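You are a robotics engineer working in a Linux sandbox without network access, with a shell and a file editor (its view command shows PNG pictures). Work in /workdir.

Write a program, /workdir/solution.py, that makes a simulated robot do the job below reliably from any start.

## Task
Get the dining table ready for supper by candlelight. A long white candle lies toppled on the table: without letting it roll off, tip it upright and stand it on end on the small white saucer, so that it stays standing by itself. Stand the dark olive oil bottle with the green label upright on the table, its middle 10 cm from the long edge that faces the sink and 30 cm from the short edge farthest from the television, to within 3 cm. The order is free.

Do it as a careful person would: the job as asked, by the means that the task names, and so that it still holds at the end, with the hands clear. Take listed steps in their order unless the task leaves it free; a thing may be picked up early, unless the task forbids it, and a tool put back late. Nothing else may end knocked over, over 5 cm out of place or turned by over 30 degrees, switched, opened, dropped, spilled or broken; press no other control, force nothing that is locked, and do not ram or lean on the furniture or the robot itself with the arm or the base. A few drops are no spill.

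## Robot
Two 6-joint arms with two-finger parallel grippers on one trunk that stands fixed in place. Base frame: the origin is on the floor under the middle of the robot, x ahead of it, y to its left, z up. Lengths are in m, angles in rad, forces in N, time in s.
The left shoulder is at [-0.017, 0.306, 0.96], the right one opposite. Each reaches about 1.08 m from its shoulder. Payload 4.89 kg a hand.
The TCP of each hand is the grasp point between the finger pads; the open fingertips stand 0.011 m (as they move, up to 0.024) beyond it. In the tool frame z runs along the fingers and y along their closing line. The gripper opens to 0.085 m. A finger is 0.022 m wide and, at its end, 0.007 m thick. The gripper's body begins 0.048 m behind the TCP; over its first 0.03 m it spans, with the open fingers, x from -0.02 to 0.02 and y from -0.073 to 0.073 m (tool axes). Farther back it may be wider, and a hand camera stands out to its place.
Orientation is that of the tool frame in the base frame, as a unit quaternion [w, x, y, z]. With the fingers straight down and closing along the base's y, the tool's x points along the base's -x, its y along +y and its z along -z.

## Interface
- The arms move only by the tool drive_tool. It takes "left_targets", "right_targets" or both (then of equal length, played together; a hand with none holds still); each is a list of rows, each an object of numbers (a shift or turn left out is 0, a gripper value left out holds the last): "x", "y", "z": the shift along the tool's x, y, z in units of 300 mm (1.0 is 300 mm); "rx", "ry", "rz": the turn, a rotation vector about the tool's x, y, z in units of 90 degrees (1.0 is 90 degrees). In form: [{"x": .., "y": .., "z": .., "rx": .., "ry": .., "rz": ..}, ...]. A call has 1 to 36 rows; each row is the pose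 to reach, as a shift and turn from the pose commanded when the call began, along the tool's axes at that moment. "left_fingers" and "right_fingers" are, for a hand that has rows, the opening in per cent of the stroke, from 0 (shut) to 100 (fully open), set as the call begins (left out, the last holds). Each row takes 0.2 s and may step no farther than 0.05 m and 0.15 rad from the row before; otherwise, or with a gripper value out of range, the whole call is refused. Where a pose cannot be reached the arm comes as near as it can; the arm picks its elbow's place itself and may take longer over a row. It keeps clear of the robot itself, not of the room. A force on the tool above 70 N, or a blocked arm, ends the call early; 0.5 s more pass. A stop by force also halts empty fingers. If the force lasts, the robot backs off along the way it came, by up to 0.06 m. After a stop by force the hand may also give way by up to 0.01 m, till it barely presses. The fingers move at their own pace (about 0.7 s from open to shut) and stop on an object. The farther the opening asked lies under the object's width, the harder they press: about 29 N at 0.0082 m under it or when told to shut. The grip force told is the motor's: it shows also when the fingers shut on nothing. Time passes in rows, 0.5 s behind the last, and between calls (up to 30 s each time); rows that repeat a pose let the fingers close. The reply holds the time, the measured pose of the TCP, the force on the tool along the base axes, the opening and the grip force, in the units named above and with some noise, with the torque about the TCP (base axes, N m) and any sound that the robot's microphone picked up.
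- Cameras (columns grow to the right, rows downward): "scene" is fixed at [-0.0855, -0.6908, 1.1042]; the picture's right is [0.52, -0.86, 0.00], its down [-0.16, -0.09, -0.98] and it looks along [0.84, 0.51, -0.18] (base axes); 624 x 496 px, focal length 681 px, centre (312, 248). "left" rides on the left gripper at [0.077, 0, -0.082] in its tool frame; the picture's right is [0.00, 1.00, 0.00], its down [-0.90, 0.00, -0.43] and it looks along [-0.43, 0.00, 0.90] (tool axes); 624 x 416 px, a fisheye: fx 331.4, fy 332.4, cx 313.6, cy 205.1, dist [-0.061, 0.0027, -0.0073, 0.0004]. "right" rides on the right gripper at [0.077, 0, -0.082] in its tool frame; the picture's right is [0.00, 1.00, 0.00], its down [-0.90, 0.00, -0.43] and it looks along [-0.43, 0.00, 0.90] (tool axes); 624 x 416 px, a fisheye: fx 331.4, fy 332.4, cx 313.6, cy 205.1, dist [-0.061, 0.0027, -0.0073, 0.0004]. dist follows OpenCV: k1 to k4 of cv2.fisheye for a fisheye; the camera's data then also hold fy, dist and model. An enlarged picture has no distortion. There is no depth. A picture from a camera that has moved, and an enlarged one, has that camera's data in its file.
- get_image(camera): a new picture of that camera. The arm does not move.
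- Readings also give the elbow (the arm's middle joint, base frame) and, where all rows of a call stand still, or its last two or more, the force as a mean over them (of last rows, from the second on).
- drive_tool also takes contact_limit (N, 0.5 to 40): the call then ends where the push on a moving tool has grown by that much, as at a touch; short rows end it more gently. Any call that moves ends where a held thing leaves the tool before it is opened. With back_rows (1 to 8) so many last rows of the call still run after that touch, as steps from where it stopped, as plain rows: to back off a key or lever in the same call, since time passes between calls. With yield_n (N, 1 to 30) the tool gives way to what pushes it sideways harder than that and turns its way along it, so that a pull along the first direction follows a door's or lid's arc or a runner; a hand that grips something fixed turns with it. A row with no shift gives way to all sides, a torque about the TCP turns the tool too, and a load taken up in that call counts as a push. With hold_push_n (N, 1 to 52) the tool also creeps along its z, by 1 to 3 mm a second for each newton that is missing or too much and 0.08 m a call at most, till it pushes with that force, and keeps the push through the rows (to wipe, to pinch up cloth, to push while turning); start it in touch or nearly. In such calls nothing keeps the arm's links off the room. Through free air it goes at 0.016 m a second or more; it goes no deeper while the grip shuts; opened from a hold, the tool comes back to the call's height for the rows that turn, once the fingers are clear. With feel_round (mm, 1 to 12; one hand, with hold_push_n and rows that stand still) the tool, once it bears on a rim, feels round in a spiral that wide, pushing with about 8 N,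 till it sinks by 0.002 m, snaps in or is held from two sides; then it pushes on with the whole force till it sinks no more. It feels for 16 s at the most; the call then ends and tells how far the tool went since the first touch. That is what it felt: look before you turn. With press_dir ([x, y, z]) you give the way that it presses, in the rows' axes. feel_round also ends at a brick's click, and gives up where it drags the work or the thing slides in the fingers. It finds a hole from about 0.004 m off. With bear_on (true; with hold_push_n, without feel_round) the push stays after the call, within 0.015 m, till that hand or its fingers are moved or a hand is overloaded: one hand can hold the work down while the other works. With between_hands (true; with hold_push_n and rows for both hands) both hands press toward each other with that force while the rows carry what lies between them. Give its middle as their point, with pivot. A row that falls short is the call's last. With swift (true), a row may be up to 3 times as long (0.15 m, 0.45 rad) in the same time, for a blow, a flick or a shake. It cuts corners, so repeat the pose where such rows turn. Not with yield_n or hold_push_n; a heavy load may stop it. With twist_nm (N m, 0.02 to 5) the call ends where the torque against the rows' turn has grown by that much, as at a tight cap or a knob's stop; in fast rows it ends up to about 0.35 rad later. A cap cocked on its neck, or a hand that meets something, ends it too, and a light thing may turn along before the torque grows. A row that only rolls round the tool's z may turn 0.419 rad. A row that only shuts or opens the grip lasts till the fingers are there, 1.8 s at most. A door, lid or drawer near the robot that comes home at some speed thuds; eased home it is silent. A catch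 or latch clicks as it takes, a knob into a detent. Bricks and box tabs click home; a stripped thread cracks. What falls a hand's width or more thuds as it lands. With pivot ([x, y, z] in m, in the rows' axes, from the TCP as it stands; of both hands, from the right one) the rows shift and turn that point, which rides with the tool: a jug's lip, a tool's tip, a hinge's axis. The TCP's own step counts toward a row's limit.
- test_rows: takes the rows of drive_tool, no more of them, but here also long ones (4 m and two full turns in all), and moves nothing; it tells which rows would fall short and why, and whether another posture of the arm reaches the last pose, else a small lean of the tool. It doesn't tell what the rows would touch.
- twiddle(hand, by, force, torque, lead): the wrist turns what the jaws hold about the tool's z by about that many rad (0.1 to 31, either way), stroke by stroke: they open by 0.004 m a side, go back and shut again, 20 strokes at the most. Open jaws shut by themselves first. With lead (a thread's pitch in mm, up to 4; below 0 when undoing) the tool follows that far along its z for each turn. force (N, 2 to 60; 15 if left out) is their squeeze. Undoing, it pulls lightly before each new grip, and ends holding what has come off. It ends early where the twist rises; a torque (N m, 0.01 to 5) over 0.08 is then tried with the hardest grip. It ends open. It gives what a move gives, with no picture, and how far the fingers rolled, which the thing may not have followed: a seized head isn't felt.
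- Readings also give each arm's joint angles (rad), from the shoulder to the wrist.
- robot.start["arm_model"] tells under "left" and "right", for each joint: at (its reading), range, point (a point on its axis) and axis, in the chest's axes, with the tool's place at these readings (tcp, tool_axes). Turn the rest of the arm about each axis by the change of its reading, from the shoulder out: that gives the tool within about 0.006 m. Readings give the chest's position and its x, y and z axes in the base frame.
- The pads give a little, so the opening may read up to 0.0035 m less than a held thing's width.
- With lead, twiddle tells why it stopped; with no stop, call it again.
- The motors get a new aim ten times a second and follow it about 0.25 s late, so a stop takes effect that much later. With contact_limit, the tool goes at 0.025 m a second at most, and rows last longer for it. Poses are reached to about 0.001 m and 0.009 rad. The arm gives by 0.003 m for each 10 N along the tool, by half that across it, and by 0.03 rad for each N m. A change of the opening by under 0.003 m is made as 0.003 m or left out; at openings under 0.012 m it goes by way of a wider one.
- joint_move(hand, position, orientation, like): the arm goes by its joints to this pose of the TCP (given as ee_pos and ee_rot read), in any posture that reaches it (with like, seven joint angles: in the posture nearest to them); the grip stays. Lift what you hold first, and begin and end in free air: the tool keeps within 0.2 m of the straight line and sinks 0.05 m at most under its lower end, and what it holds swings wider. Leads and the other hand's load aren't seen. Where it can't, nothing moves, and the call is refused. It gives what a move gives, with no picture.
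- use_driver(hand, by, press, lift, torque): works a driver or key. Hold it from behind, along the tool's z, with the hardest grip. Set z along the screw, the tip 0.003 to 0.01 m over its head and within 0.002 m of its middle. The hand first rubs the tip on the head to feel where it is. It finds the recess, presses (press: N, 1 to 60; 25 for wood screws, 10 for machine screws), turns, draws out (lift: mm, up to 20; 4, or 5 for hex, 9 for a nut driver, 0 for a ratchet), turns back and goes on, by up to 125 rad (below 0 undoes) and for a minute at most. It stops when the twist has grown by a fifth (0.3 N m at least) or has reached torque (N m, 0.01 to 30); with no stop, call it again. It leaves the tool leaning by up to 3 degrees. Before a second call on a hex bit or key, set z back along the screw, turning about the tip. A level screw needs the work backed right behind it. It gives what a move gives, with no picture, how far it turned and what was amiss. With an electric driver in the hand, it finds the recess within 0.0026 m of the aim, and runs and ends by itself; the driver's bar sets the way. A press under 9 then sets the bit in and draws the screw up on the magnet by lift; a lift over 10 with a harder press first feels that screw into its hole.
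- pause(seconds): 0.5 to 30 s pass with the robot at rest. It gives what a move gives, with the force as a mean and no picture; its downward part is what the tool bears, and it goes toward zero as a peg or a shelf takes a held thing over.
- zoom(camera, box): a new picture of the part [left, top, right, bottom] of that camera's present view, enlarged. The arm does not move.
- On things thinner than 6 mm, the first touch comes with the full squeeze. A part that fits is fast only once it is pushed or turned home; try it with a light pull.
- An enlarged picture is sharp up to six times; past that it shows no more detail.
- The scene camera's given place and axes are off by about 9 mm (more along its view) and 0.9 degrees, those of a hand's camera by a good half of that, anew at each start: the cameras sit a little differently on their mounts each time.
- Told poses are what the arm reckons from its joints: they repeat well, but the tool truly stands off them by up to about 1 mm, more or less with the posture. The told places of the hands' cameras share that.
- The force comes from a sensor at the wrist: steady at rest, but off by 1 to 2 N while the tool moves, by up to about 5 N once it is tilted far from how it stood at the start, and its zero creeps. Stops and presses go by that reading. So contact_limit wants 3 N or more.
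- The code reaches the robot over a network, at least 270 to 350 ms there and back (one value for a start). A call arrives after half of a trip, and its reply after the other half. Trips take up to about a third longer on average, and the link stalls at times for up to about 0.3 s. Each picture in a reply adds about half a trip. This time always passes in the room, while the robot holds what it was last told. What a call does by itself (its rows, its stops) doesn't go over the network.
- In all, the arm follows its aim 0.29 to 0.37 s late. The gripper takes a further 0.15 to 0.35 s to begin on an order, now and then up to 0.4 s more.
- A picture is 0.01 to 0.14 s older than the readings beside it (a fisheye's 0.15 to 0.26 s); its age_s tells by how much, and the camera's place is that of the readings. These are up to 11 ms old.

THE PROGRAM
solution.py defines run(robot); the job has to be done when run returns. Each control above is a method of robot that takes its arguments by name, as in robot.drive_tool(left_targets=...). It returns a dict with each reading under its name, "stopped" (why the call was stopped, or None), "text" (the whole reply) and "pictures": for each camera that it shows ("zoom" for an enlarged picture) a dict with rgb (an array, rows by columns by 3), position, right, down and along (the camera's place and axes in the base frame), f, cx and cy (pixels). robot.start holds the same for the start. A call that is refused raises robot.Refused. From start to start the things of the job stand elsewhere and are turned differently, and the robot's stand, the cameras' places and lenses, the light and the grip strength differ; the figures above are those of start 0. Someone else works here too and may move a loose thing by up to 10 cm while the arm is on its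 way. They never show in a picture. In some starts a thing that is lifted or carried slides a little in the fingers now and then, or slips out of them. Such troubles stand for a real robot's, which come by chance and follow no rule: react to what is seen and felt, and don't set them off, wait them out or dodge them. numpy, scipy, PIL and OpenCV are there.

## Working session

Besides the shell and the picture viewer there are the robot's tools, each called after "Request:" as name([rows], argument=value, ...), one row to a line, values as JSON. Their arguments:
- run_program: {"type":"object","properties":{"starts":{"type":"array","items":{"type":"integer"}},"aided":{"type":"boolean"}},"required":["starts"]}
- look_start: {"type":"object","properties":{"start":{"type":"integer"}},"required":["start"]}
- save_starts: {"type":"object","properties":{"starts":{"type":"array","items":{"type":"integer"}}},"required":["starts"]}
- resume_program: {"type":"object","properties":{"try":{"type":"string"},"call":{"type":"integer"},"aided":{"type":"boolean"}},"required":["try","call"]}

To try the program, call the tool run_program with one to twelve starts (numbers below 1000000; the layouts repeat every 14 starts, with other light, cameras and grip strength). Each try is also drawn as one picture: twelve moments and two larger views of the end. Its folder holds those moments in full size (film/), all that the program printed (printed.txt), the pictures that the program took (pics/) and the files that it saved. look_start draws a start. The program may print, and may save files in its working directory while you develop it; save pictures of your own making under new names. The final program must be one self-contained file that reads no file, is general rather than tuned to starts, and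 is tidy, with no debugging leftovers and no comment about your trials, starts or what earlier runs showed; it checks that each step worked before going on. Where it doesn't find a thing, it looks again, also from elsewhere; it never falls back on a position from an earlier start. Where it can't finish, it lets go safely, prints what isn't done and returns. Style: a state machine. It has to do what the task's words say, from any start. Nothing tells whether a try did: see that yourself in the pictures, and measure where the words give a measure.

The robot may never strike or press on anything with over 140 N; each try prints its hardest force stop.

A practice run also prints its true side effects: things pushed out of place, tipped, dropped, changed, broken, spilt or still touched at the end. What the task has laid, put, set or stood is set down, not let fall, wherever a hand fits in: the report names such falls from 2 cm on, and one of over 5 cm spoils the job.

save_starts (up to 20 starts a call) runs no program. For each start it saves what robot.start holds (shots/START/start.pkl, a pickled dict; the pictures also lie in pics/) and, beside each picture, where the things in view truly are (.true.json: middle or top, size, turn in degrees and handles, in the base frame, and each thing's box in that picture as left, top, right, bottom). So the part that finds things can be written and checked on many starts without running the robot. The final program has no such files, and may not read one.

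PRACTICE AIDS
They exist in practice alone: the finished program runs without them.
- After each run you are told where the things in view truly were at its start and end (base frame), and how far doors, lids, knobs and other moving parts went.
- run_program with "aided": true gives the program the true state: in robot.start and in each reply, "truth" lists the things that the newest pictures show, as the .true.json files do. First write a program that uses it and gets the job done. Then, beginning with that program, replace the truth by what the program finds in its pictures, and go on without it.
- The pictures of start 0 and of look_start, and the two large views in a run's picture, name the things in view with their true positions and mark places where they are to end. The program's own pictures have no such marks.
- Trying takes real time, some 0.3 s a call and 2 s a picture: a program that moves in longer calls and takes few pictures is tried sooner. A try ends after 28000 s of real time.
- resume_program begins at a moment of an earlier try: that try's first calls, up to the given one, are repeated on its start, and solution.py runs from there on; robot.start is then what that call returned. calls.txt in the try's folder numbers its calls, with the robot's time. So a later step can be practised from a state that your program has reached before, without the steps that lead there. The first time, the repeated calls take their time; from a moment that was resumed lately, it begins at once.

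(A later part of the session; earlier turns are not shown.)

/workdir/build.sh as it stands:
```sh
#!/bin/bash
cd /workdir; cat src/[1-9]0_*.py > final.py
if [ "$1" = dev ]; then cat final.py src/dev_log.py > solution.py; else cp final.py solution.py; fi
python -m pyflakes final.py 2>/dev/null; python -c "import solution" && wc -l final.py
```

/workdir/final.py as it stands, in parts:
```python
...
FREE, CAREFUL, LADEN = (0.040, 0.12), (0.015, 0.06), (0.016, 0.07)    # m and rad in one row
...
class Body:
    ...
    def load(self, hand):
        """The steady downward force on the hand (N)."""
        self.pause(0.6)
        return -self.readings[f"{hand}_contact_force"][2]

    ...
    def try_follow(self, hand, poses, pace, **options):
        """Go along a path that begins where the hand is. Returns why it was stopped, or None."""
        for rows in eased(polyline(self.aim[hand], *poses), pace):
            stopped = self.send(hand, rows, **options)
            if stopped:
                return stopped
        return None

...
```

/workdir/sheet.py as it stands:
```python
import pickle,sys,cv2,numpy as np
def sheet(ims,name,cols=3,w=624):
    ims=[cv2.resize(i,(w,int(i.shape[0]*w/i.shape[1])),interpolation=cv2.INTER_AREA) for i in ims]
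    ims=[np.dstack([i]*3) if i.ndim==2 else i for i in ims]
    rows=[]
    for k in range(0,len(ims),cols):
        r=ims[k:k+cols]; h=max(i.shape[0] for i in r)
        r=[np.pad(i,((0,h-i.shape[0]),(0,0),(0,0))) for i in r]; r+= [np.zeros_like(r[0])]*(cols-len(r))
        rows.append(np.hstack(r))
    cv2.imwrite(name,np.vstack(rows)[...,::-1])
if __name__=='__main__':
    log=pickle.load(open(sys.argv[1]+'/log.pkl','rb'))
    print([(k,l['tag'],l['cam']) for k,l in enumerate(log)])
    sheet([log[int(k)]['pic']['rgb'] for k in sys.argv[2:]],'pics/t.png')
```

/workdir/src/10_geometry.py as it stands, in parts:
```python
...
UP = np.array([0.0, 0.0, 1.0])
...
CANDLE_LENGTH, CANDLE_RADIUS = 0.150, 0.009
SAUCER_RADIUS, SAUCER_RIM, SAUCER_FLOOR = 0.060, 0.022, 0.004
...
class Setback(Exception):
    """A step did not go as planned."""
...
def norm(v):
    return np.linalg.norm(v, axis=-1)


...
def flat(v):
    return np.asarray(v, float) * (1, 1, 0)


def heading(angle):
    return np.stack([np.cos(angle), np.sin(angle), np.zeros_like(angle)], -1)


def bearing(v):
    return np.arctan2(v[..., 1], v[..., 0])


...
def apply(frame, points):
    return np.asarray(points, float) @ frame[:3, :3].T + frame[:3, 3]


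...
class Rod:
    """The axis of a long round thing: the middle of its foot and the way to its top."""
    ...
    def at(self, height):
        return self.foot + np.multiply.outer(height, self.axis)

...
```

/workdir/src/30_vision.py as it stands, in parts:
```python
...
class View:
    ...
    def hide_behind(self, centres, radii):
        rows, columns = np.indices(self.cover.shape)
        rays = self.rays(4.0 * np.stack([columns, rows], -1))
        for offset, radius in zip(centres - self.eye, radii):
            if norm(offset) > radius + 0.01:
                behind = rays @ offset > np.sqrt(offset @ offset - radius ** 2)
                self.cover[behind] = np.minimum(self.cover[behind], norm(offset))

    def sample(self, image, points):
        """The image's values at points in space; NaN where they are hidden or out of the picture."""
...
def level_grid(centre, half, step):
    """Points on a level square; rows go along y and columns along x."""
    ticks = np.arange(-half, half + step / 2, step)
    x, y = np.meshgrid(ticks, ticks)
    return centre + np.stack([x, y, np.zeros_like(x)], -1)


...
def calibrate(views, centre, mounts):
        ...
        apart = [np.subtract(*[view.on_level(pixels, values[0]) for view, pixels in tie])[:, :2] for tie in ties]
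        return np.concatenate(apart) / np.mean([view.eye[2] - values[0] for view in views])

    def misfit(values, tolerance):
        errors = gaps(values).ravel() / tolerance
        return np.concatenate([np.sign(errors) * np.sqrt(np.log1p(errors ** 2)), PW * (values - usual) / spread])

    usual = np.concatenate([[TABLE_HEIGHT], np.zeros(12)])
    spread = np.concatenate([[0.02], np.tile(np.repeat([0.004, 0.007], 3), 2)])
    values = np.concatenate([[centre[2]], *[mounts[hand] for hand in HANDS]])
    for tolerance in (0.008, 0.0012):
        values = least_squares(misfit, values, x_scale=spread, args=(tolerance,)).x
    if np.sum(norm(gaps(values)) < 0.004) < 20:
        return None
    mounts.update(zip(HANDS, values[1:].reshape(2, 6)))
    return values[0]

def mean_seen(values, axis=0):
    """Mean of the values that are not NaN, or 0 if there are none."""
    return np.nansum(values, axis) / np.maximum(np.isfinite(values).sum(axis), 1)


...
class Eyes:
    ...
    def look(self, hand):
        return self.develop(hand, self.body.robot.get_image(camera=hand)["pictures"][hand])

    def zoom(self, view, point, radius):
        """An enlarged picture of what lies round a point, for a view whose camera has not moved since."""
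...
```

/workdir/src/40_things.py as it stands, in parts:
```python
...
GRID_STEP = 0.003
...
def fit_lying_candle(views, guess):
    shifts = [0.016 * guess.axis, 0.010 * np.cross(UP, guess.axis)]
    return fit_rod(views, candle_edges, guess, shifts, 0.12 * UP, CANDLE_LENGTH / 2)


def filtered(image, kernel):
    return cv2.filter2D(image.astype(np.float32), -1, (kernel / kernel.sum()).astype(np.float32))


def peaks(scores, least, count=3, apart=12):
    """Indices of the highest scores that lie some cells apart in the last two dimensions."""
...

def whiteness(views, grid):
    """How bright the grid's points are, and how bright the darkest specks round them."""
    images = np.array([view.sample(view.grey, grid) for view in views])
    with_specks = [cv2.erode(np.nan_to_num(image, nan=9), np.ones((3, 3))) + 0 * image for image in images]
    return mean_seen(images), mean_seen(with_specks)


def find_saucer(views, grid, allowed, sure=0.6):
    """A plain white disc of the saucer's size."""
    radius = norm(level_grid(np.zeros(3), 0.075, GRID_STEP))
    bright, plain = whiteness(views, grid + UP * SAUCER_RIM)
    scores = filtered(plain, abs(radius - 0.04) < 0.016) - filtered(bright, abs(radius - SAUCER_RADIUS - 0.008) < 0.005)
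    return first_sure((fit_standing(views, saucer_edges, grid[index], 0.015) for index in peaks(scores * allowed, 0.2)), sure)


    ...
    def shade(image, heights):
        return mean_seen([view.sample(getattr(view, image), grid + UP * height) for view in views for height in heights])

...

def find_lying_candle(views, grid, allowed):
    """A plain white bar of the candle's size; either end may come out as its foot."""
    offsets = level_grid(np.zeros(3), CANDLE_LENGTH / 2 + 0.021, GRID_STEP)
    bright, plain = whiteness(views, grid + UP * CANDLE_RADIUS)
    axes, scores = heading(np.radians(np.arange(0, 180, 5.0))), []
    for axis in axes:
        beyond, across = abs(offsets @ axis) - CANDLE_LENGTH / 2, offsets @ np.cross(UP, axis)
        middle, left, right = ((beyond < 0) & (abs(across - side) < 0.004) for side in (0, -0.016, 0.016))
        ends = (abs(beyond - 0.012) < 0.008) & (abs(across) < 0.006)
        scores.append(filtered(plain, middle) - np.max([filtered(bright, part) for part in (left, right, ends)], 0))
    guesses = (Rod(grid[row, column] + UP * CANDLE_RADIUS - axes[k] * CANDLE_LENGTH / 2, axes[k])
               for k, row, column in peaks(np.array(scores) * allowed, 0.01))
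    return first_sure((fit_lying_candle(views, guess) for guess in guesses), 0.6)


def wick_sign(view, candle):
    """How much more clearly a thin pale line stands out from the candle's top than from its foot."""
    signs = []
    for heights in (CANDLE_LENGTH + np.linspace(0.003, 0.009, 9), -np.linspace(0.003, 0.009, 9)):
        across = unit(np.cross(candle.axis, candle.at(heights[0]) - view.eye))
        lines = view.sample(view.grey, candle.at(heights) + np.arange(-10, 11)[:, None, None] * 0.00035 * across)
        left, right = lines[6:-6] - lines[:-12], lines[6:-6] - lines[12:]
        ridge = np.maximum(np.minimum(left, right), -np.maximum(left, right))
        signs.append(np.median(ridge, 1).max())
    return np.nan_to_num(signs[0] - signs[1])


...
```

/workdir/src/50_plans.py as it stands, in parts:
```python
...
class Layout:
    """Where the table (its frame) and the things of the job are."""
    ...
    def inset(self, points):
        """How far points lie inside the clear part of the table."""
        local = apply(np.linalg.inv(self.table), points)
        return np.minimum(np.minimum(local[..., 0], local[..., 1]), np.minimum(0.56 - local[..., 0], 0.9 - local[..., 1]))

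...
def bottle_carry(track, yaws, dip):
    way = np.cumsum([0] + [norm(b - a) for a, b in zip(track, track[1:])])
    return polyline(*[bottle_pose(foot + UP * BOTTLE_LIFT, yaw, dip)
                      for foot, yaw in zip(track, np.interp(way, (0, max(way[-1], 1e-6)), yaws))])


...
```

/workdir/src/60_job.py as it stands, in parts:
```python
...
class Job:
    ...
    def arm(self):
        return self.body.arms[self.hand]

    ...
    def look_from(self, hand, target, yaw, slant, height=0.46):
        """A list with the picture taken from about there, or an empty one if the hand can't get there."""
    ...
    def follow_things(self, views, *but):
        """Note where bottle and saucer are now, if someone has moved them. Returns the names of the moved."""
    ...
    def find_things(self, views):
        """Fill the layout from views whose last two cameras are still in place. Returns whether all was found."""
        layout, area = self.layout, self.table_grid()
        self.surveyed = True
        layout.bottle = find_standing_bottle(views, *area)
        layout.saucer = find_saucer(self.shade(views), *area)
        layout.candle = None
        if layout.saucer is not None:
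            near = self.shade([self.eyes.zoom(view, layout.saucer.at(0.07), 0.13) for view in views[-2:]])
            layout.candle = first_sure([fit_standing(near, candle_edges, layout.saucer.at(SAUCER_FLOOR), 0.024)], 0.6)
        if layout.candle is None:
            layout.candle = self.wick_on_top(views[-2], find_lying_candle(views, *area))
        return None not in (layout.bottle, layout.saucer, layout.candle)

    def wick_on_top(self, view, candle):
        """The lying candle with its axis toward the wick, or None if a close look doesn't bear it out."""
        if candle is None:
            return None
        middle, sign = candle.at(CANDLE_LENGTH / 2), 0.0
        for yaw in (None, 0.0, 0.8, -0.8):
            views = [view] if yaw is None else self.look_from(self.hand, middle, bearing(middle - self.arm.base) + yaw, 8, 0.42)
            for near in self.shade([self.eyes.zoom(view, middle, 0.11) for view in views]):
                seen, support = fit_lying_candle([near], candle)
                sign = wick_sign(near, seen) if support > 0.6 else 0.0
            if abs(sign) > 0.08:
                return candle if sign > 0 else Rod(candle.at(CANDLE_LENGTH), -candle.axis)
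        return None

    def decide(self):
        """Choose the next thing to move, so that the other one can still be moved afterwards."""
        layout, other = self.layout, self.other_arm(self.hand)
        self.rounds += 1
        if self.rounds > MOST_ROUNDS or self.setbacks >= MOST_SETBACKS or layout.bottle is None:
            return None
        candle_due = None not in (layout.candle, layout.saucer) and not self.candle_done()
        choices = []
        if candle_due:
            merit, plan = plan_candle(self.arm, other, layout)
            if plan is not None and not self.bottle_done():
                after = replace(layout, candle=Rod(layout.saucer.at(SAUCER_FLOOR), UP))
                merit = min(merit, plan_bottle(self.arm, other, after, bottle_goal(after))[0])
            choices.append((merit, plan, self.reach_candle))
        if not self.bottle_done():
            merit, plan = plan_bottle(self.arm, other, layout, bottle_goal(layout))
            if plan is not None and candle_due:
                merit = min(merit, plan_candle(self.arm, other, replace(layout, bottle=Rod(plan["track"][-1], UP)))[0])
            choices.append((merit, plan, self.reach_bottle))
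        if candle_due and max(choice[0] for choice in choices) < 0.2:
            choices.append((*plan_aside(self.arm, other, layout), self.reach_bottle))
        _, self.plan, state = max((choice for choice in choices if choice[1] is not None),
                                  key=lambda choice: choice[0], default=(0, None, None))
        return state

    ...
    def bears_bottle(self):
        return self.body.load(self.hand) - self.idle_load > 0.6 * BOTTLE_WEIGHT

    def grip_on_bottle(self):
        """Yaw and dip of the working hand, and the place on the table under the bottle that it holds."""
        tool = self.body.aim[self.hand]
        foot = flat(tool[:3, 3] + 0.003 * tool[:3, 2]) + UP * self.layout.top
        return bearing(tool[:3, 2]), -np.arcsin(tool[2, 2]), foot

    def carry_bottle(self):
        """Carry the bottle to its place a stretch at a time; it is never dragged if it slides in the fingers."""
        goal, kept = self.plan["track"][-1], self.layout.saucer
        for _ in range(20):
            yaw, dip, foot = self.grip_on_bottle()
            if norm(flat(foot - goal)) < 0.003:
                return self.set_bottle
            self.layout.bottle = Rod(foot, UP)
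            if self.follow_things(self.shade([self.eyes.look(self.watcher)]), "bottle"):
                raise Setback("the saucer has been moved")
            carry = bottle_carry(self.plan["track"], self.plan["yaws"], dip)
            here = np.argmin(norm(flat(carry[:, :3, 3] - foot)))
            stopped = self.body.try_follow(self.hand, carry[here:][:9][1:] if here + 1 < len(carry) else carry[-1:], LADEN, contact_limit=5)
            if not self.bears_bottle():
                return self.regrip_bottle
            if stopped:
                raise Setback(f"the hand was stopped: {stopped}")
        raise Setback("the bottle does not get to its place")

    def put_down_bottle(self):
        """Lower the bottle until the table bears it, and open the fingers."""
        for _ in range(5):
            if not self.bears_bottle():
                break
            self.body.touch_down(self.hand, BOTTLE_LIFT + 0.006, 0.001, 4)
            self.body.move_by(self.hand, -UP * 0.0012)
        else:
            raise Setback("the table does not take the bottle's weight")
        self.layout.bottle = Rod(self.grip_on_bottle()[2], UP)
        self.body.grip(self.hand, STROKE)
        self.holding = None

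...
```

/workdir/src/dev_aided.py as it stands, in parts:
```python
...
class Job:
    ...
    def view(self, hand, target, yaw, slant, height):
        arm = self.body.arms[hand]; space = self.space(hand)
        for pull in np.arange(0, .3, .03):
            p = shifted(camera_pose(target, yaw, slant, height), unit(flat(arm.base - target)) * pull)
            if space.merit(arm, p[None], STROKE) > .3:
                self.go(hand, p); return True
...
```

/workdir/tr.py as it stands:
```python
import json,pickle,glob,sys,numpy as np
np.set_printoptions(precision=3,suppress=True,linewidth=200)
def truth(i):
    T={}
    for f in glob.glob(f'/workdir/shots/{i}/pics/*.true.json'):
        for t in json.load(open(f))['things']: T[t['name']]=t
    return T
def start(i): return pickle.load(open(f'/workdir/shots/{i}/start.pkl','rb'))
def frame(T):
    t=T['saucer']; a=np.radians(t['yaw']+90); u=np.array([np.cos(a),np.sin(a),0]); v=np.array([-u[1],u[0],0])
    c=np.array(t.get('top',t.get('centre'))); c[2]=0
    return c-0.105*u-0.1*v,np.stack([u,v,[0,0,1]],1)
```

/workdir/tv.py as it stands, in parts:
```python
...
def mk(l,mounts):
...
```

```bash
cd /workdir; sed -i 's/, PW \* (values - usual) \/ spread\])/, (values - usual) \/ spread])/; s/spread = np.concatenate(\[\[0.02\], np.tile(np.repeat(\[0.004, 0.007\], 3), 2)\])/spread = np.concatenate([[0.012], np.tile(np.repeat([0.002, 0.0035], 3), 2)])/' src/30_vision.py; grep -n "spread" src/30_vision.py; cat runs/009_start34/out.txt | cut -c1-170; grep -v "^      " runs/009_start33/out.txt
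```

```text
124:        return np.concatenate([np.sign(errors) * np.sqrt(np.log1p(errors ** 2)), (values - usual) / spread])
127:    spread = np.concatenate([[0.012], np.tile(np.repeat([0.002, 0.0035], 3), 2)])
130:        values = least_squares(misfit, values, x_scale=spread, args=(tolerance,)).x
19 measure_table pics 0-3 b None [0.965, -0.159, 0.905] t0 c None [0.764, -0.311, 0.769] t0 s None [0.658, -0.262, 0.771] t0 w0.0851 F[-1.3, 0.1, -0.4]
      fit bottle_edges 5 moved [18 -9  0] lean 0.0 support 0.84
      fit saucer_edges 5 moved [1 0 0] lean 0.0 support 0.85
      fit candle_edges 2 moved [ 30 -27   0] lean 0.0 support 0.25
      fit candle_edges 5 moved [-3  7  0] lean 90.0 support 0.60
      fit candle_edges 1 moved [-12 -14   0] lean 90.0 support 0.80
      wick_sign 0.0
      fit bottle_edges 5 moved [18 -9  0] lean 0.0 support 0.79
      fit saucer_edges 5 moved [1 0 0] lean 0.0 support 0.80
      fit candle_edges 2 moved [ 11 -33   0] lean 0.0 support 0.10
      fit candle_edges 5 moved [2 4 0] lean 90.0 support 0.82
      fit candle_edges 1 moved [0 0 0] lean 90.0 support 1.00
      wick_sign -0.31
76 inspect pics 3-19 b [-1  1  3] t0 c [0 0 2] t0 s [0 0 2] t0 w0.0851 F[0.3, 0.3, -0.5]
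      plan_candle 1.0
      plan_bottle 1.0
      plan_bottle 1.0
      plan_candle -1.0
76 decide pics 19-19 b [-1  1  3] t0 c [0 0 2] t0 s [0 0 2] t0 w0.0851 F[0.3, 0.3, -0.5]
      fit bottle_edges 2 moved [ 0 -3  0] lean 0.0 support 1.00
      fit saucer_edges 2 moved [1 0 0] lean 0.0 support 0.78
      fit candle_edges 1 moved [1 0 0] lean 90.0 support 1.00
      fit bottle_edges 2 moved [ 0 -3  0] lean 0.0 support 1.00
      fit saucer_edges 2 moved [ 1 -1  0] lean 0.0 support 0.78
      fit candle_edges 1 moved [0 0 0] lean 90.0 support 1.00
      fit bottle_edges 2 moved [ 0 -3  0] lean 0.0 support 1.00
      fit saucer_edges 2 moved [0 0 0] lean 0.0 support 0.81
      fit candle_edges 1 moved [0 0 0] lean 90.0 support 1.00
105 reach_candle pics 19-25 b [-1  1  3] t0 c [-1  0  2] t0 s [0 0 2] t0 w0.046 F[0.0, 1.8, -0.4]
117 pick_candle pics 25-25 b [-1  1  3] t0 c [ 1 -1  1] t1 s [0 0 2] t0 w0.018 F[-0.2, 0.8, -0.8]
133 tip_candle pics 25-25 b [-1  1  3] t0 c [1 0 2] t90 s [0 0 2] t0 w0.018 F[-3.5, 1.9, 2.0]
      fit bottle_edges 2 moved [-2 -1  0] lean 0.0 support 0.86
      fit saucer_edges 2 moved [-1  2  0] lean 0.0 support 0.83
      fit candle_edges 1 moved [0 0 0] lean 0.2 support 1.00
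      plan_standing 1.0
      fit bottle_edges 2 moved [ 0 -2  0] lean 0.0 support 0.90
      fit saucer_edges 2 moved [-2  2  0] lean 0.0 support 0.61
      fit candle_edges 1 moved [1 0 0] lean 0.2 support 0.87
139 bring_candle pics 25-31 b [-1  1  3] t0 c [0 0 2] t90 s [0 0 2] t0 w0.018 F[-4.1, 1.9, 1.6]
      fit bottle_edges 2 moved [ 0 -2  0] lean 0.0 support 0.87
      fit saucer_edges 2 moved [0 1 0] lean 0.0 support 0.62
      fit candle_edges 1 moved [0 0 0] lean 0.3 support 0.87
161 stand_candle pics 31-34 b [-1  1  3] t0 c [0 0 2] t90 s [0 1 2] t0 w0.0464 F[-3.7, 2.6, 2.7]
      fit bottle_edges 5 moved [18 -9  0] lean 0.0 support 0.85
      fit saucer_edges 5 moved [1 0 0] lean 0.0 support 0.90
      fit candle_edges 2 moved [2 0 0] lean 0.0 support 0.72
185 inspect pics 34-41 b [-1  1  3] t0 c [0 0 2] t90 s [1 1 2] t0 w0.0851 F[-0.6, 0.4, -0.5]
      plan_bottle 1.0
185 decide pics 41-41 b [-1  1  3] t0 c [0 0 2] t90 s [1 1 2] t0 w0.0851 F[-0.6, 0.4, -0.5]
      fit bottle_edges 2 moved [-1  1  0] lean 0.0 support 0.93
      fit saucer_edges 2 moved [0 3 0] lean 0.0 support 0.50
      fit saucer_edges 2 moved [6 4 0] lean 0.0 support 0.50
      fit saucer_edges 2 moved [0 0 0] lean 0.0 support 0.50
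      fit saucer_edges 2 moved [-9 14  0] lean 0.0 support 0.25
      fit bottle_edges 1 moved [1 3 0] lean 0.0 support 0.95
      fit bottle_edges 2 moved [-2 -1  0] lean 0.0 support 0.93
      fit saucer_edges 2 moved [-1  3  0] lean 0.0 support 0.58
      fit saucer_edges 2 moved [6 1 0] lean 0.0 support 0.58
      fit saucer_edges 2 moved [-1  0  0] lean 0.0 support 0.58
      fit saucer_edges 2 moved [-4  3  0] lean 0.0 support 0.30
      fit bottle_edges 1 moved [0 1 0] lean 0.0 support 0.95
      fit bottle_edges 2 moved [-2  0  0] lean 0.0 support 0.90
      fit saucer_edges 2 moved [-1  2  0] lean 0.0 support 0.58
      fit saucer_edges 2 moved [-24  11   0] lean 0.0 support 0.30
      fit saucer_edges 2 moved [6 1 0] lean 0.0 support 0.50
      fit saucer_edges 2 moved [-1 -1  0] lean 0.0 support 0.58
      fit bottle_edges 1 moved [-1  1  0] lean 0.0 support 0.90
206 reach_bottle pics 41-47 b [-1 -2  3] t0 c [0 0 2] t90 s [1 1 2] t0 w0.0851 F[-1.1, 0.4, -0.1]
      fit bottle_edges 1 moved [-1  0  0] lean 0.0 support 0.89
215 pick_bottle pics 47-48 b [-2 -2  4] t0 c [0 0 2] t90 s [1 1 2] t0 w0.0612 F[-0.9, 1.1, -8.5]
      fit saucer_edges 1 moved [-1  3  0] lean 0.0 support 0.58
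      fit saucer_edges 1 moved [-6 17  0] lean 0.0 support 0.25
      fit saucer_edges 1 moved [6 3 0] lean 0.0 support 0.58
      fit saucer_edges 1 moved [ 6 -4  0] lean 0.0 support 0.38
      fit saucer_edges 1 moved [-1  3  0] lean 0.0 support 0.58
      fit saucer_edges 1 moved [6 3 0] lean 0.0 support 0.58
      fit saucer_edges 1 moved [-1 -1  0] lean 0.0 support 0.58
      fit saucer_edges 1 moved [-1 -5  0] lean 0.0 support 0.38
      fit saucer_edges 1 moved [0 3 0] lean 0.0 support 0.75
237 carry_bottle pics 48-51 b [-2 -2  5] t0 c [0 0 2] t90 s [1 1 2] t0 w0.0612 F[-0.7, 1.4, -7.4]
255 set_bottle pics 51-51 b [-2 -2  2] t0 c [0 0 2] t90 s [1 1 2] t0 w0.0847 F[-0.7, 1.7, -0.1]
      fit bottle_edges 5 moved [  4 -24   0] lean 0.0 support 0.82
      fit saucer_edges 5 moved [1 0 0] lean 0.0 support 0.90
      fit candle_edges 2 moved [2 0 0] lean 0.0 support 0.72
282 inspect pics 51-58 b [0 0 2] t0 c [0 0 2] t90 s [1 1 2] t0 w0.0847 F[-1.0, 0.5, -0.4]
282 decide pics 58-58 b [0 0 2] t0 c [0 0 2] t90 s [1 1 2] t0 w0.0847 F[-1.0, 0.5, -0.4]
Done: standing the candle on the saucer
Done: standing the bottle in its place
saucer in table frame [0.1011 0.106  0.0134] yaw -44.83 top 0.7576
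19 measure_table pics 0-3 b None [0.854, 0.458, 0.905] t1 c None [0.81, 0.32, 0.769] t0 s None [0.7, 0.28, 0.771] t0 w0.0851 F[-0.6, 0.4, 0.4]
41 inspect pics 3-11 b [-1  0  4] t1 c [-1  1  3] t0 s [0 1 3] t0 w0.0851 F[-0.5, -0.4, 0.2]
41 decide pics 11-11 b [-1  0  4] t1 c [-1  1  3] t0 s [0 1 3] t0 w0.0851 F[-0.5, -0.4, 0.2]
72 reach_candle pics 11-17 b [-1  0  4] t1 c [0 0 3] t0 s [0 1 3] t0 w0.0465 F[-0.3, -1.0, 0.0]
83 pick_candle pics 17-17 b [-1  0  4] t1 c [0 0 0] t0 s [0 1 3] t0 w0.0178 F[0.5, -0.8, -0.5]
97 tip_candle pics 17-17 b [-1  0  4] t1 c [0 0 0] t90 s [0 1 3] t0 w0.0178 F[-2.1, -1.2, 0.5]
102 bring_candle pics 17-23 b [-1  0  4] t1 c [1 0 3] t90 s [0 1 3] t0 w0.0178 F[-2.4, -1.4, -0.2]
124 stand_candle pics 23-26 b [-1  0  4] t1 c [ 0 -1  4] t90 s [0 1 3] t0 w0.0465 F[-2.2, -1.0, 0.7]
148 inspect pics 26-33 b [-1  0  4] t1 c [0 0 3] t90 s [0 1 3] t0 w0.0851 F[0.2, -0.2, 0.3]
148 decide pics 33-33 b [-1  0  4] t1 c [0 0 3] t90 s [0 1 3] t0 w0.0851 F[0.2, -0.2, 0.3]
166 reach_bottle pics 33-39 b [-6  1  4] t1 c [0 0 3] t90 s [0 1 3] t0 w0.0851 F[-2.5, -1.1, 0.5]
176 pick_bottle pics 39-40 b [ -5   0 -16] t0 c [0 0 3] t90 s [0 1 3] t0 w0.0598 F[-1.7, 0.1, 0.2]
the bottle has slid in the fingers
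184 regrip_bottle pics 40-40 b [-5  3  4] t1 c [0 0 3] t90 s [0 1 3] t0 w0.0851 F[-1.8, -0.9, 0.5]
194 pick_bottle pics 40-41 b [ -4   0 -10] t0 c [0 0 3] t90 s [0 1 3] t0 w0.0595 F[-2.2, -0.5, -7.3]
198 carry_bottle pics 41-42 b [ -5   1 -16] t0 c [0 0 3] t90 s [0 1 3] t0 w0.0595 F[-2.0, -1.2, -0.9]
the bottle has slid in the fingers
205 regrip_bottle pics 42-42 b [-5  1  4] t0 c [0 0 3] t90 s [0 1 3] t0 w0.0851 F[-2.5, -0.6, 0.8]
214 pick_bottle pics 42-43 b [-6  1  6] t0 c [0 0 3] t90 s [0 1 3] t0 w0.0595 F[-2.7, -1.4, -7.5]
227 carry_bottle pics 43-45 b [-4  2  0] t4 c [0 0 3] t90 s [0 1 3] t0 w0.0595 F[-2.1, -0.4, -7.7]
243 set_bottle pics 45-45 b [ 4 -5  3] t0 c [0 0 3] t90 s [0 1 3] t0 w0.0851 F[-2.0, -0.2, 0.0]
265 inspect pics 45-52 b [-2  1  3] t0 c [0 0 3] t90 s [0 1 3] t0 w0.0851 F[0.0, -1.0, 0.2]
265 decide pics 52-52 b [-2  1  3] t0 c [0 0 3] t90 s [0 1 3] t0 w0.0851 F[0.0, -1.0, 0.2]
Done: standing the candle on the saucer
Done: standing the bottle in its place
saucer in table frame [0.102  0.106  0.0139] yaw 0.12 top 0.7571
```

```bash
cd /workdir; cat > moved.py <<'E'
import pickle,glob,sys,numpy as np
for d in sorted(glob.glob(sys.argv[1])):
    log=pickle.load(open(d+'/log.pkl','rb')); first={}; o=[]
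    for l in log:
        for n,t in l['truth'].items():
            p=np.array(t.get('centre',t.get('top',[0,0,0])))
            if n in first and np.linalg.norm(p-first[n])>.006 and not n.endswith('lid') and not (n=='candle' and l['tag'] in('bring_candle','stand_candle')) and not (n=='olive oil bottle' and l['tag'] in('carry_bottle','inspect','pick_bottle')): o.append((n,l['tag'],(p-first[n]).round(3).tolist()))
            first[n]=p
    print(d,o, sorted(first) if d.endswith('30') else '')
E
python moved.py 'runs/00[89]_*'; python sheet.py runs/009_start34 3 4 5 6 7 10 >/dev/null
```

```text
runs/008_start13 [('wrapped sweet', 'carry_bottle', [-0.032, 0.003, -0.002]), ('olive oil bottle', 'recover', [-0.001, -0.019, -0.019]), ('wrapped sweet', 'carry_bottle', [0.017, -0.051, 0.002]), ('wrapped sweet', 'inspect', [-0.033, 0.018, -0.001])] 
runs/008_start9 [] 
runs/009_start30 [] ['candle', 'dining table_top', 'electricity bill', 'olive oil bottle', 'olive oil bottle lid', 'pair of reading glasses', 'saucer', 'saucer_top', 'sweet jar', 'sweet jar lid', 'woven place mat']
runs/009_start31 [('wrapped sweet', 'carry_bottle', [-0.016, -0.032, 0.001]), ('wrapped sweet', 'carry_bottle', [0.016, 0.032, -0.001]), ('wrapped sweet', 'carry_bottle', [-0.016, -0.032, 0.001])] 
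runs/009_start32 [] 
runs/009_start33 [] 
runs/009_start34 [] 
runs/009_start35 [] 
runs/009_start36 [('wrapped sweet', 'carry_bottle', [0.016, 0.032, -0.001]), ('wrapped sweet', 'carry_bottle', [-0.016, -0.032, 0.001])] 
runs/009_start37 [] 
runs/009_start38 [] 
runs/009_start39 [('wrapped sweet', 'inspect', [0.033, -0.019, 0.001])] 
runs/009_start40 [('wrapped sweet', 'carry_bottle', [0.033, -0.018, 0.001]), ('wrapped sweet', 'inspect', [-0.033, 0.018, -0.001])] 
runs/009_start41 [('wrapped sweet', 'carry_bottle', [-0.032, 0.003, -0.002])] 
```

View /workdir/pics/t.png

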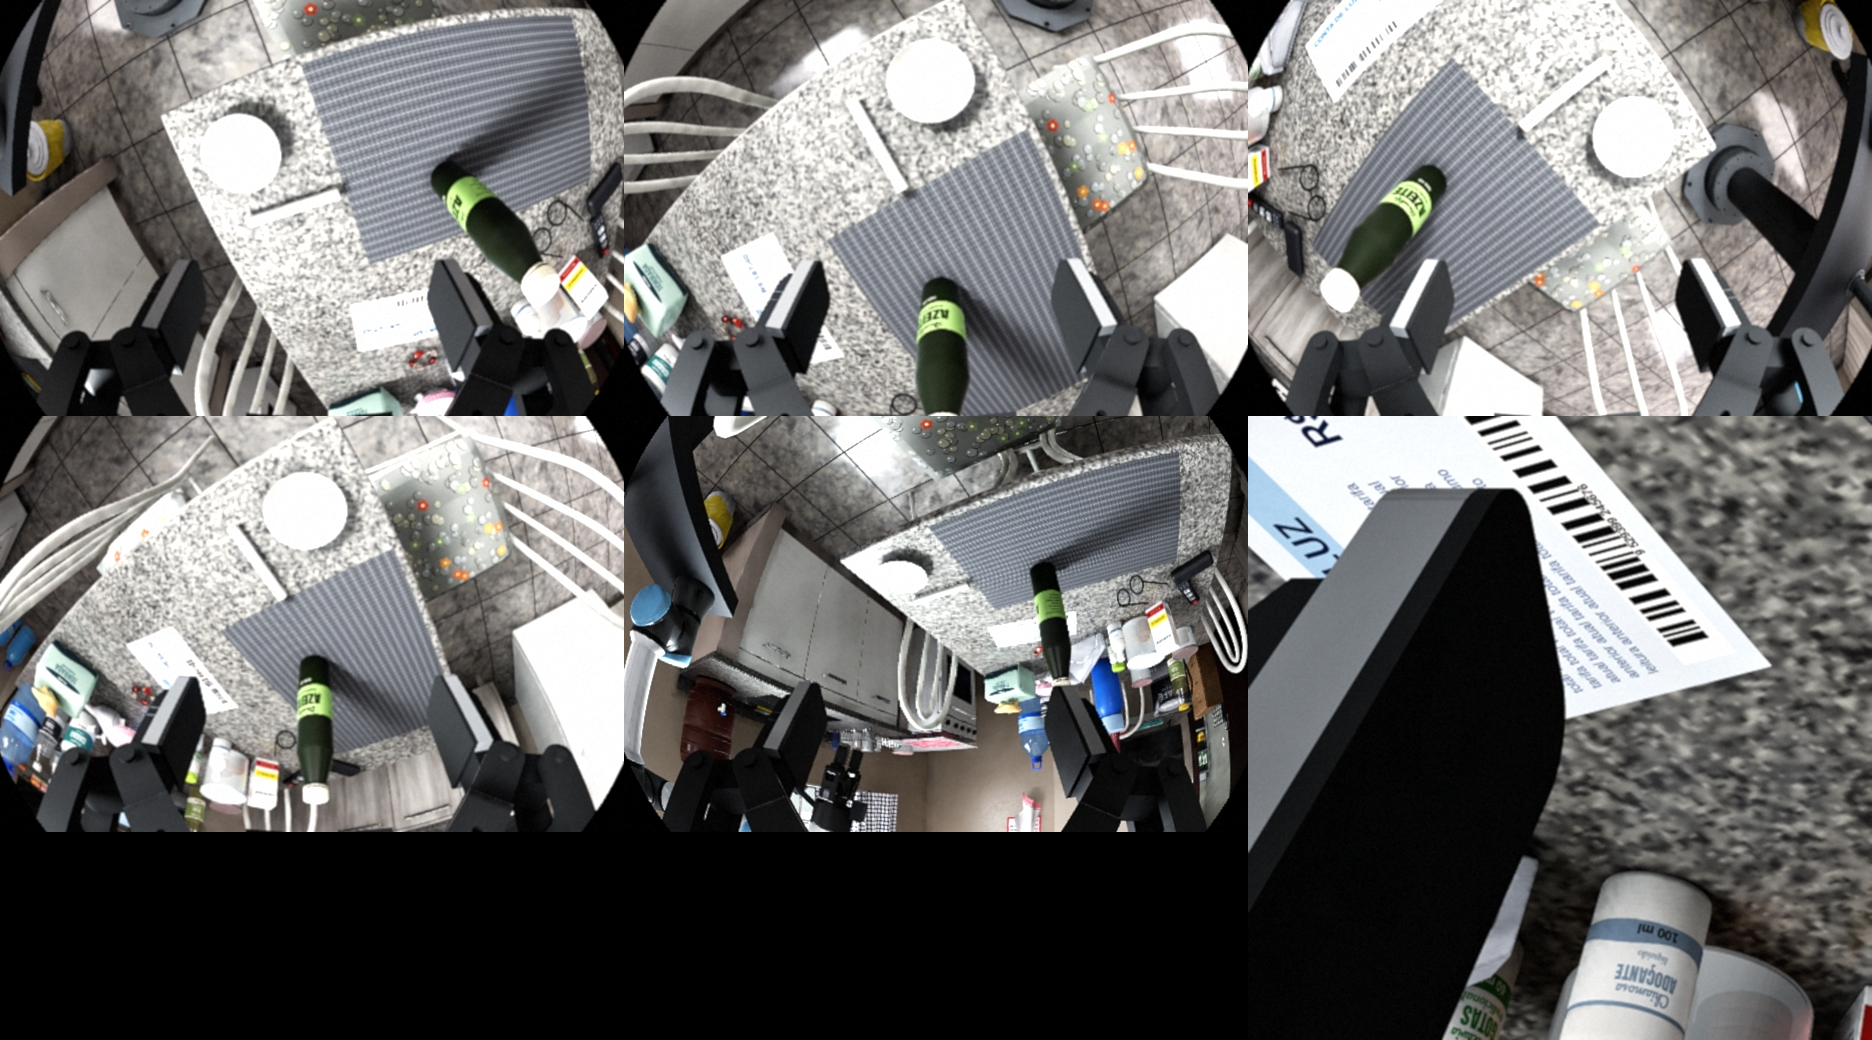

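```bash
cd /workdir; cat > mkset.py <<'E'
from tv import *
import glob
out=[]
for d in sorted(glob.glob('runs/00[89]_*')+glob.glob('runs/01*_*')):
    log=load(d); idx=[k for k,l in enumerate(log) if l['tag']=='inspect']
    if len(idx)<5: continue
    ls=[log[k] for k in idx[:5] if not log[k]['zoom']]; m=log[-1]['mounts']; t=log[-1]['table']; T=ls[-1]['truth']
    views=[mk(l,m) for l in ls]; grid=level_grid(apply(t,(.25,.38,0)),.48,GRID_STEP); L=Layout(t); ok=L.inset(grid)>0
    b=Rod(flat(T['olive oil bottle']['centre'])+UP*t[2,3],UP)
    for v in views: v.hide_behind(b.at(np.linspace(.02,.27,14)),np.full(14,.035))
    ims=np.array([v.sample(v.grey,grid+UP*CANDLE_RADIUS) for v in views]).astype('f4')
    out.append(dict(d=d,ims=ims,ok=ok,g0=grid[0,0],c=np.array(T['candle']['centre'])))
pickle.dump(out,open('cset.pkl','wb')); print(len(out))
E
python mkset.py; cat > t_c.py <<'E'
from tv import *
S=pickle.load(open('cset.pkl','rb'))
offsets = level_grid(np.zeros(3), CANDLE_LENGTH / 2 + 0.021, GRID_STEP)
def sc(mid,side,end):
    scores=[]
    for axis in heading(np.radians(np.arange(0, 180, 5.0))):
        beyond, across = abs(offsets @ axis) - CANDLE_LENGTH / 2, offsets @ np.cross(UP, axis)
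        middle, left, right = ((beyond < 0) & (abs(across - s) < 0.004) for s in (0, -0.016, 0.016))
        ends = (abs(beyond - 0.012) < 0.008) & (abs(across) < 0.006)
        scores.append(filtered(mid, middle) - np.max([filtered(side,left),filtered(side,right),filtered(end,ends)], 0))
    return np.array(scores)
for e in S:
    ims=e['ims']; bright=mean_seen(ims)
    er=np.array([cv2.erode(np.nan_to_num(i, nan=9), np.ones((3, 3)))+0*i for i in ims]); plain=mean_seen(er)
    di=np.array([cv2.dilate(np.nan_to_num(i, nan=0), np.ones((3, 3)))+0*i for i in ims]); rough=mean_seen(di-er)
    w=plain-rough
    r,c=((e['c']-e['g0'])[[1,0]]/GRID_STEP).round().astype(int); o=[]
    for args in ((plain,bright,bright),(plain,plain,plain),(plain,(plain+bright)/2,(plain+bright)/2),(w,w,w)):
        s=sc(*args).max(0)*e['ok']; t=s[r-4:r+5,c-4:c+5].max(); s[r-22:r+23,c-22:c+23]=0; o+=[t,s.max()]
    print(e['d'],np.round(o,2))
E
python t_c.py
```

```text
13
runs/008_start13 [0.19 0.08 0.26 0.17 0.22 0.13 0.39 0.25]
runs/008_start9 [0.19 0.16 0.29 0.21 0.24 0.18 0.42 0.2 ]
runs/009_start30 [0.11 0.11 0.22 0.18 0.17 0.14 0.36 0.28]
runs/009_start31 [0.2  0.1  0.29 0.2  0.25 0.15 0.43 0.26]
runs/009_start32 [0.22 0.09 0.32 0.21 0.27 0.16 0.49 0.3 ]
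runs/009_start33 [0.19 0.13 0.28 0.21 0.24 0.17 0.45 0.31]
runs/009_start34 [0.12 0.23 0.21 0.29 0.16 0.25 0.37 0.32]
runs/009_start35 [0.16 0.08 0.28 0.21 0.22 0.13 0.44 0.36]
runs/009_start36 [0.2  0.1  0.29 0.2  0.24 0.16 0.45 0.29]
runs/009_start38 [0.23 0.09 0.34 0.24 0.28 0.15 0.54 0.44]
runs/009_start39 [0.2  0.09 0.3  0.23 0.25 0.16 0.48 0.32]
runs/009_start40 [0.25 0.12 0.36 0.23 0.3  0.17 0.54 0.38]
runs/009_start41 [0.19 0.08 0.29 0.22 0.24 0.16 0.49 0.34]
```

```bash
cd /workdir; python - <<'E'
p='src/40_things.py'; s=open(p).read()
a=s.index('def whiteness('); b=s.index('def find_saucer(')
s=s[:a]+'''def specks(views, grid):
    """How bright the grid's points are, and how bright the darkest and the brightest specks round them."""
    images = [view.sample(view.grey, grid) for view in views]
    darkest = [cv2.erode(np.nan_to_num(image, nan=9), np.ones((3, 3))) + 0 * image for image in images]
    brightest = [cv2.dilate(np.nan_to_num(image), np.ones((3, 3))) + 0 * image for image in images]
    return mean_seen(images), mean_seen(darkest), mean_seen(brightest)


'''+s[b:]
s=s.replace("bright, plain = whiteness(views, grid + UP * SAUCER_RIM)","bright, plain, _ = specks(views, grid + UP * SAUCER_RIM)")
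a=s.index('def find_lying_candle('); b=s.index('def wick_sign(')
s=s[:a]+'''def find_lying_candles(views, grid, allowed):
    """Plain white bars of the candle's size, the clearest first; either end may come out as the foot."""
    offsets = level_grid(np.zeros(3), CANDLE_LENGTH / 2 + 0.021, GRID_STEP)
    _, darkest, brightest = specks(views, grid + UP * CANDLE_RADIUS)
    plain = darkest - (brightest - darkest)
    axes, scores = heading(np.radians(np.arange(0, 180, 5.0))), []
    for axis in axes:
        beyond, across = abs(offsets @ axis) - CANDLE_LENGTH / 2, offsets @ np.cross(UP, axis)
        middle, left, right = ((beyond < 0) & (abs(across - side) < 0.004) for side in (0, -0.016, 0.016))
        ends = (abs(beyond - 0.012) < 0.008) & (abs(across) < 0.006)
        scores.append(filtered(plain, middle) - np.max([filtered(plain, part) for part in (left, right, ends)], 0))
    guesses = (Rod(grid[row, column] + UP * CANDLE_RADIUS - axes[k] * CANDLE_LENGTH / 2, axes[k])
               for k, row, column in peaks(np.array(scores) * allowed, 0.1, count=4, apart=16))
    fits = sorted((fit_lying_candle(views, guess) for guess in guesses), key=lambda fit: -fit[1])
    return [rod for rod, support in fits if support >= 0.55]


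'''+s[b:]
open(p,'w').write(s)
p='src/60_job.py'; s=open(p).read()
s=s.replace('''            layout.candle = self.wick_on_top(views[-2], find_lying_candle(views, *area))
''','''            candles = (self.wick_on_top(bar) for bar in find_lying_candles(views, *area)[:2])
            layout.candle = next(filter(None, candles), None)
''')
a=s.index('    def wick_on_top('); b=s.index('    def decide(')
s=s[:a]+'''    def wick_on_top(self, bar):
        """The lying candle with its axis toward the wick, or None if a close look doesn't bear it out."""
        middle = bar.at(CANDLE_LENGTH / 2)
        for yaw in (None, 0.0, 0.8, -0.8):
            views = ([self.eyes.look(self.hand)] if yaw is None
                     else self.look_from(self.hand, middle, bearing(middle - self.arm.base) + yaw, 8, 0.42))
            for near in self.shade([self.eyes.zoom(view, middle, 0.11) for view in views]):
                seen, support = fit_lying_candle([near], bar)
                sign = wick_sign(near, seen)
                if support > 0.7 and abs(sign) > 0.08:
                    return seen if sign > 0 else Rod(seen.at(CANDLE_LENGTH), -seen.axis)
        return None

'''+s[b:]
a=s.index('    def carry_bottle('); b=s.index('    def put_down_bottle(')
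s=s[:a]+'''    def carry_bottle(self):
        """Carry the bottle to its place a stretch at a time; it is never dragged if it slides in the fingers."""
        track, jolts = self.plan["track"], 0
        for _ in range(20):
            _, dip, foot = self.grip_on_bottle()
            if norm(flat(foot - track[-1])) < 0.003:
                return self.set_bottle
            self.layout.bottle = Rod(foot, UP)
            if self.follow_things(self.shade([self.eyes.look(self.watcher)]), "bottle"):
                raise Setback("the saucer has been moved")
            carry = bottle_carry(track, self.plan["yaws"], dip)
            ahead = min(np.argmin(norm(flat(carry[:, :3, 3] - foot))) + 1, len(carry) - 1)
            stopped = self.body.try_follow(self.hand, carry[ahead:ahead + 8], LADEN, contact_limit=5)
            if not self.bears_bottle():
                return self.regrip_bottle
            jolts = jolts + 1 if stopped else 0
            if jolts > 1:
                raise Setback(f"the hand was stopped: {stopped}")
        raise Setback("the bottle does not get to its place")

'''+s[b:]
open(p,'w').write(s)
E
cat > t_c2.py <<'E'
from tv import *
import glob
for d in sorted(glob.glob(sys.argv[1])):
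    log=load(d); idx=[k for k,l in enumerate(log) if l['tag']=='inspect']
    if len(idx)<5: continue
    ls=[log[k] for k in idx[:5] if not log[k]['zoom']]; m=log[-1]['mounts']; t=log[-1]['table']; T=ls[-1]['truth']
    views=[mk(l,m) for l in ls]; grid=level_grid(apply(t,(.25,.38,0)),.48,GRID_STEP); L=Layout(t); ok=L.inset(grid)>0
    b=Rod(flat(T['olive oil bottle']['centre'])+UP*t[2,3],UP)
    for v in views: v.hide_behind(b.at(np.linspace(.02,.27,14)),np.full(14,.035))
    print(d,[( (1000*norm(r.at(.075)-T['candle']['centre'])).round(), round(fit_lying_candle(views,r)[1],2)) for r in find_lying_candles(views,grid,ok)])
E
python t_c2.py 'runs/00[89]*' | sed 's/np.float64//g'; ./build.sh dev
```

```text
runs/008_start13 [((2.0), (0.95)), ((38.0), (0.75)), ((320.0), (0.58))]
runs/008_start9 [((1.0), (0.91)), ((49.0), (0.64))]
runs/009_start30 [((2.0), (0.84))]
runs/009_start31 [((3.0), (0.95)), ((38.0), (0.78))]
runs/009_start32 [((2.0), (0.97)), ((35.0), (0.85)), ((335.0), (0.54))]
runs/009_start33 [((3.0), (0.95)), ((30.0), (0.82)), ((39.0), (0.8))]
runs/009_start34 [((3.0), (0.81)), ((431.0), (0.62))]
runs/009_start35 [((2.0), (0.86)), ((340.0), (0.58))]
runs/009_start36 [((2.0), (0.96)), ((34.0), (0.83)), ((266.0), (0.56))]
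runs/009_start38 [((2.0), (0.97)), ((35.0), (0.86)), ((315.0), (0.62))]
runs/009_start39 [((2.0), (0.96)), ((22.0), (0.96)), ((31.0), (0.85)), ((339.0), (0.58))]
runs/009_start40 [((3.0), (0.99)), ((38.0), (0.82)), ((317.0), (0.6))]
runs/009_start41 [((3.0), (0.96)), ((37.0), (0.78)), ((264.0), (0.56)), ((337.0), (0.55))]
1491 final.py
```

```bash
cd /workdir; python - <<'E'
p='src/40_things.py'; s=open(p).read()
s=s.replace("0.1, count=4, apart=16))","0.1, apart=28))")
open(p,'w').write(s)
E
python t_c2.py 'runs/00[89]*' | sed 's/np.float64//g'; ./build.sh dev
```

```text
runs/008_start13 [((2.0), (0.95)), ((320.0), (0.58))]
runs/008_start9 [((1.0), (0.91))]
runs/009_start30 [((2.0), (0.84))]
runs/009_start31 [((3.0), (0.95))]
runs/009_start32 [((2.0), (0.97)), ((335.0), (0.54))]
runs/009_start33 [((3.0), (0.95))]
runs/009_start34 [((3.0), (0.81)), ((431.0), (0.62))]
runs/009_start35 [((2.0), (0.86)), ((340.0), (0.58))]
runs/009_start36 [((2.0), (0.96)), ((266.0), (0.56))]
runs/009_start38 [((2.0), (0.97)), ((315.0), (0.62))]
runs/009_start39 [((2.0), (0.96)), ((339.0), (0.58))]
runs/009_start40 [((3.0), (0.99)), ((317.0), (0.6))]
runs/009_start41 [((3.0), (0.96)), ((264.0), (0.56)), ((337.0), (0.55))]
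1491 final.py
```

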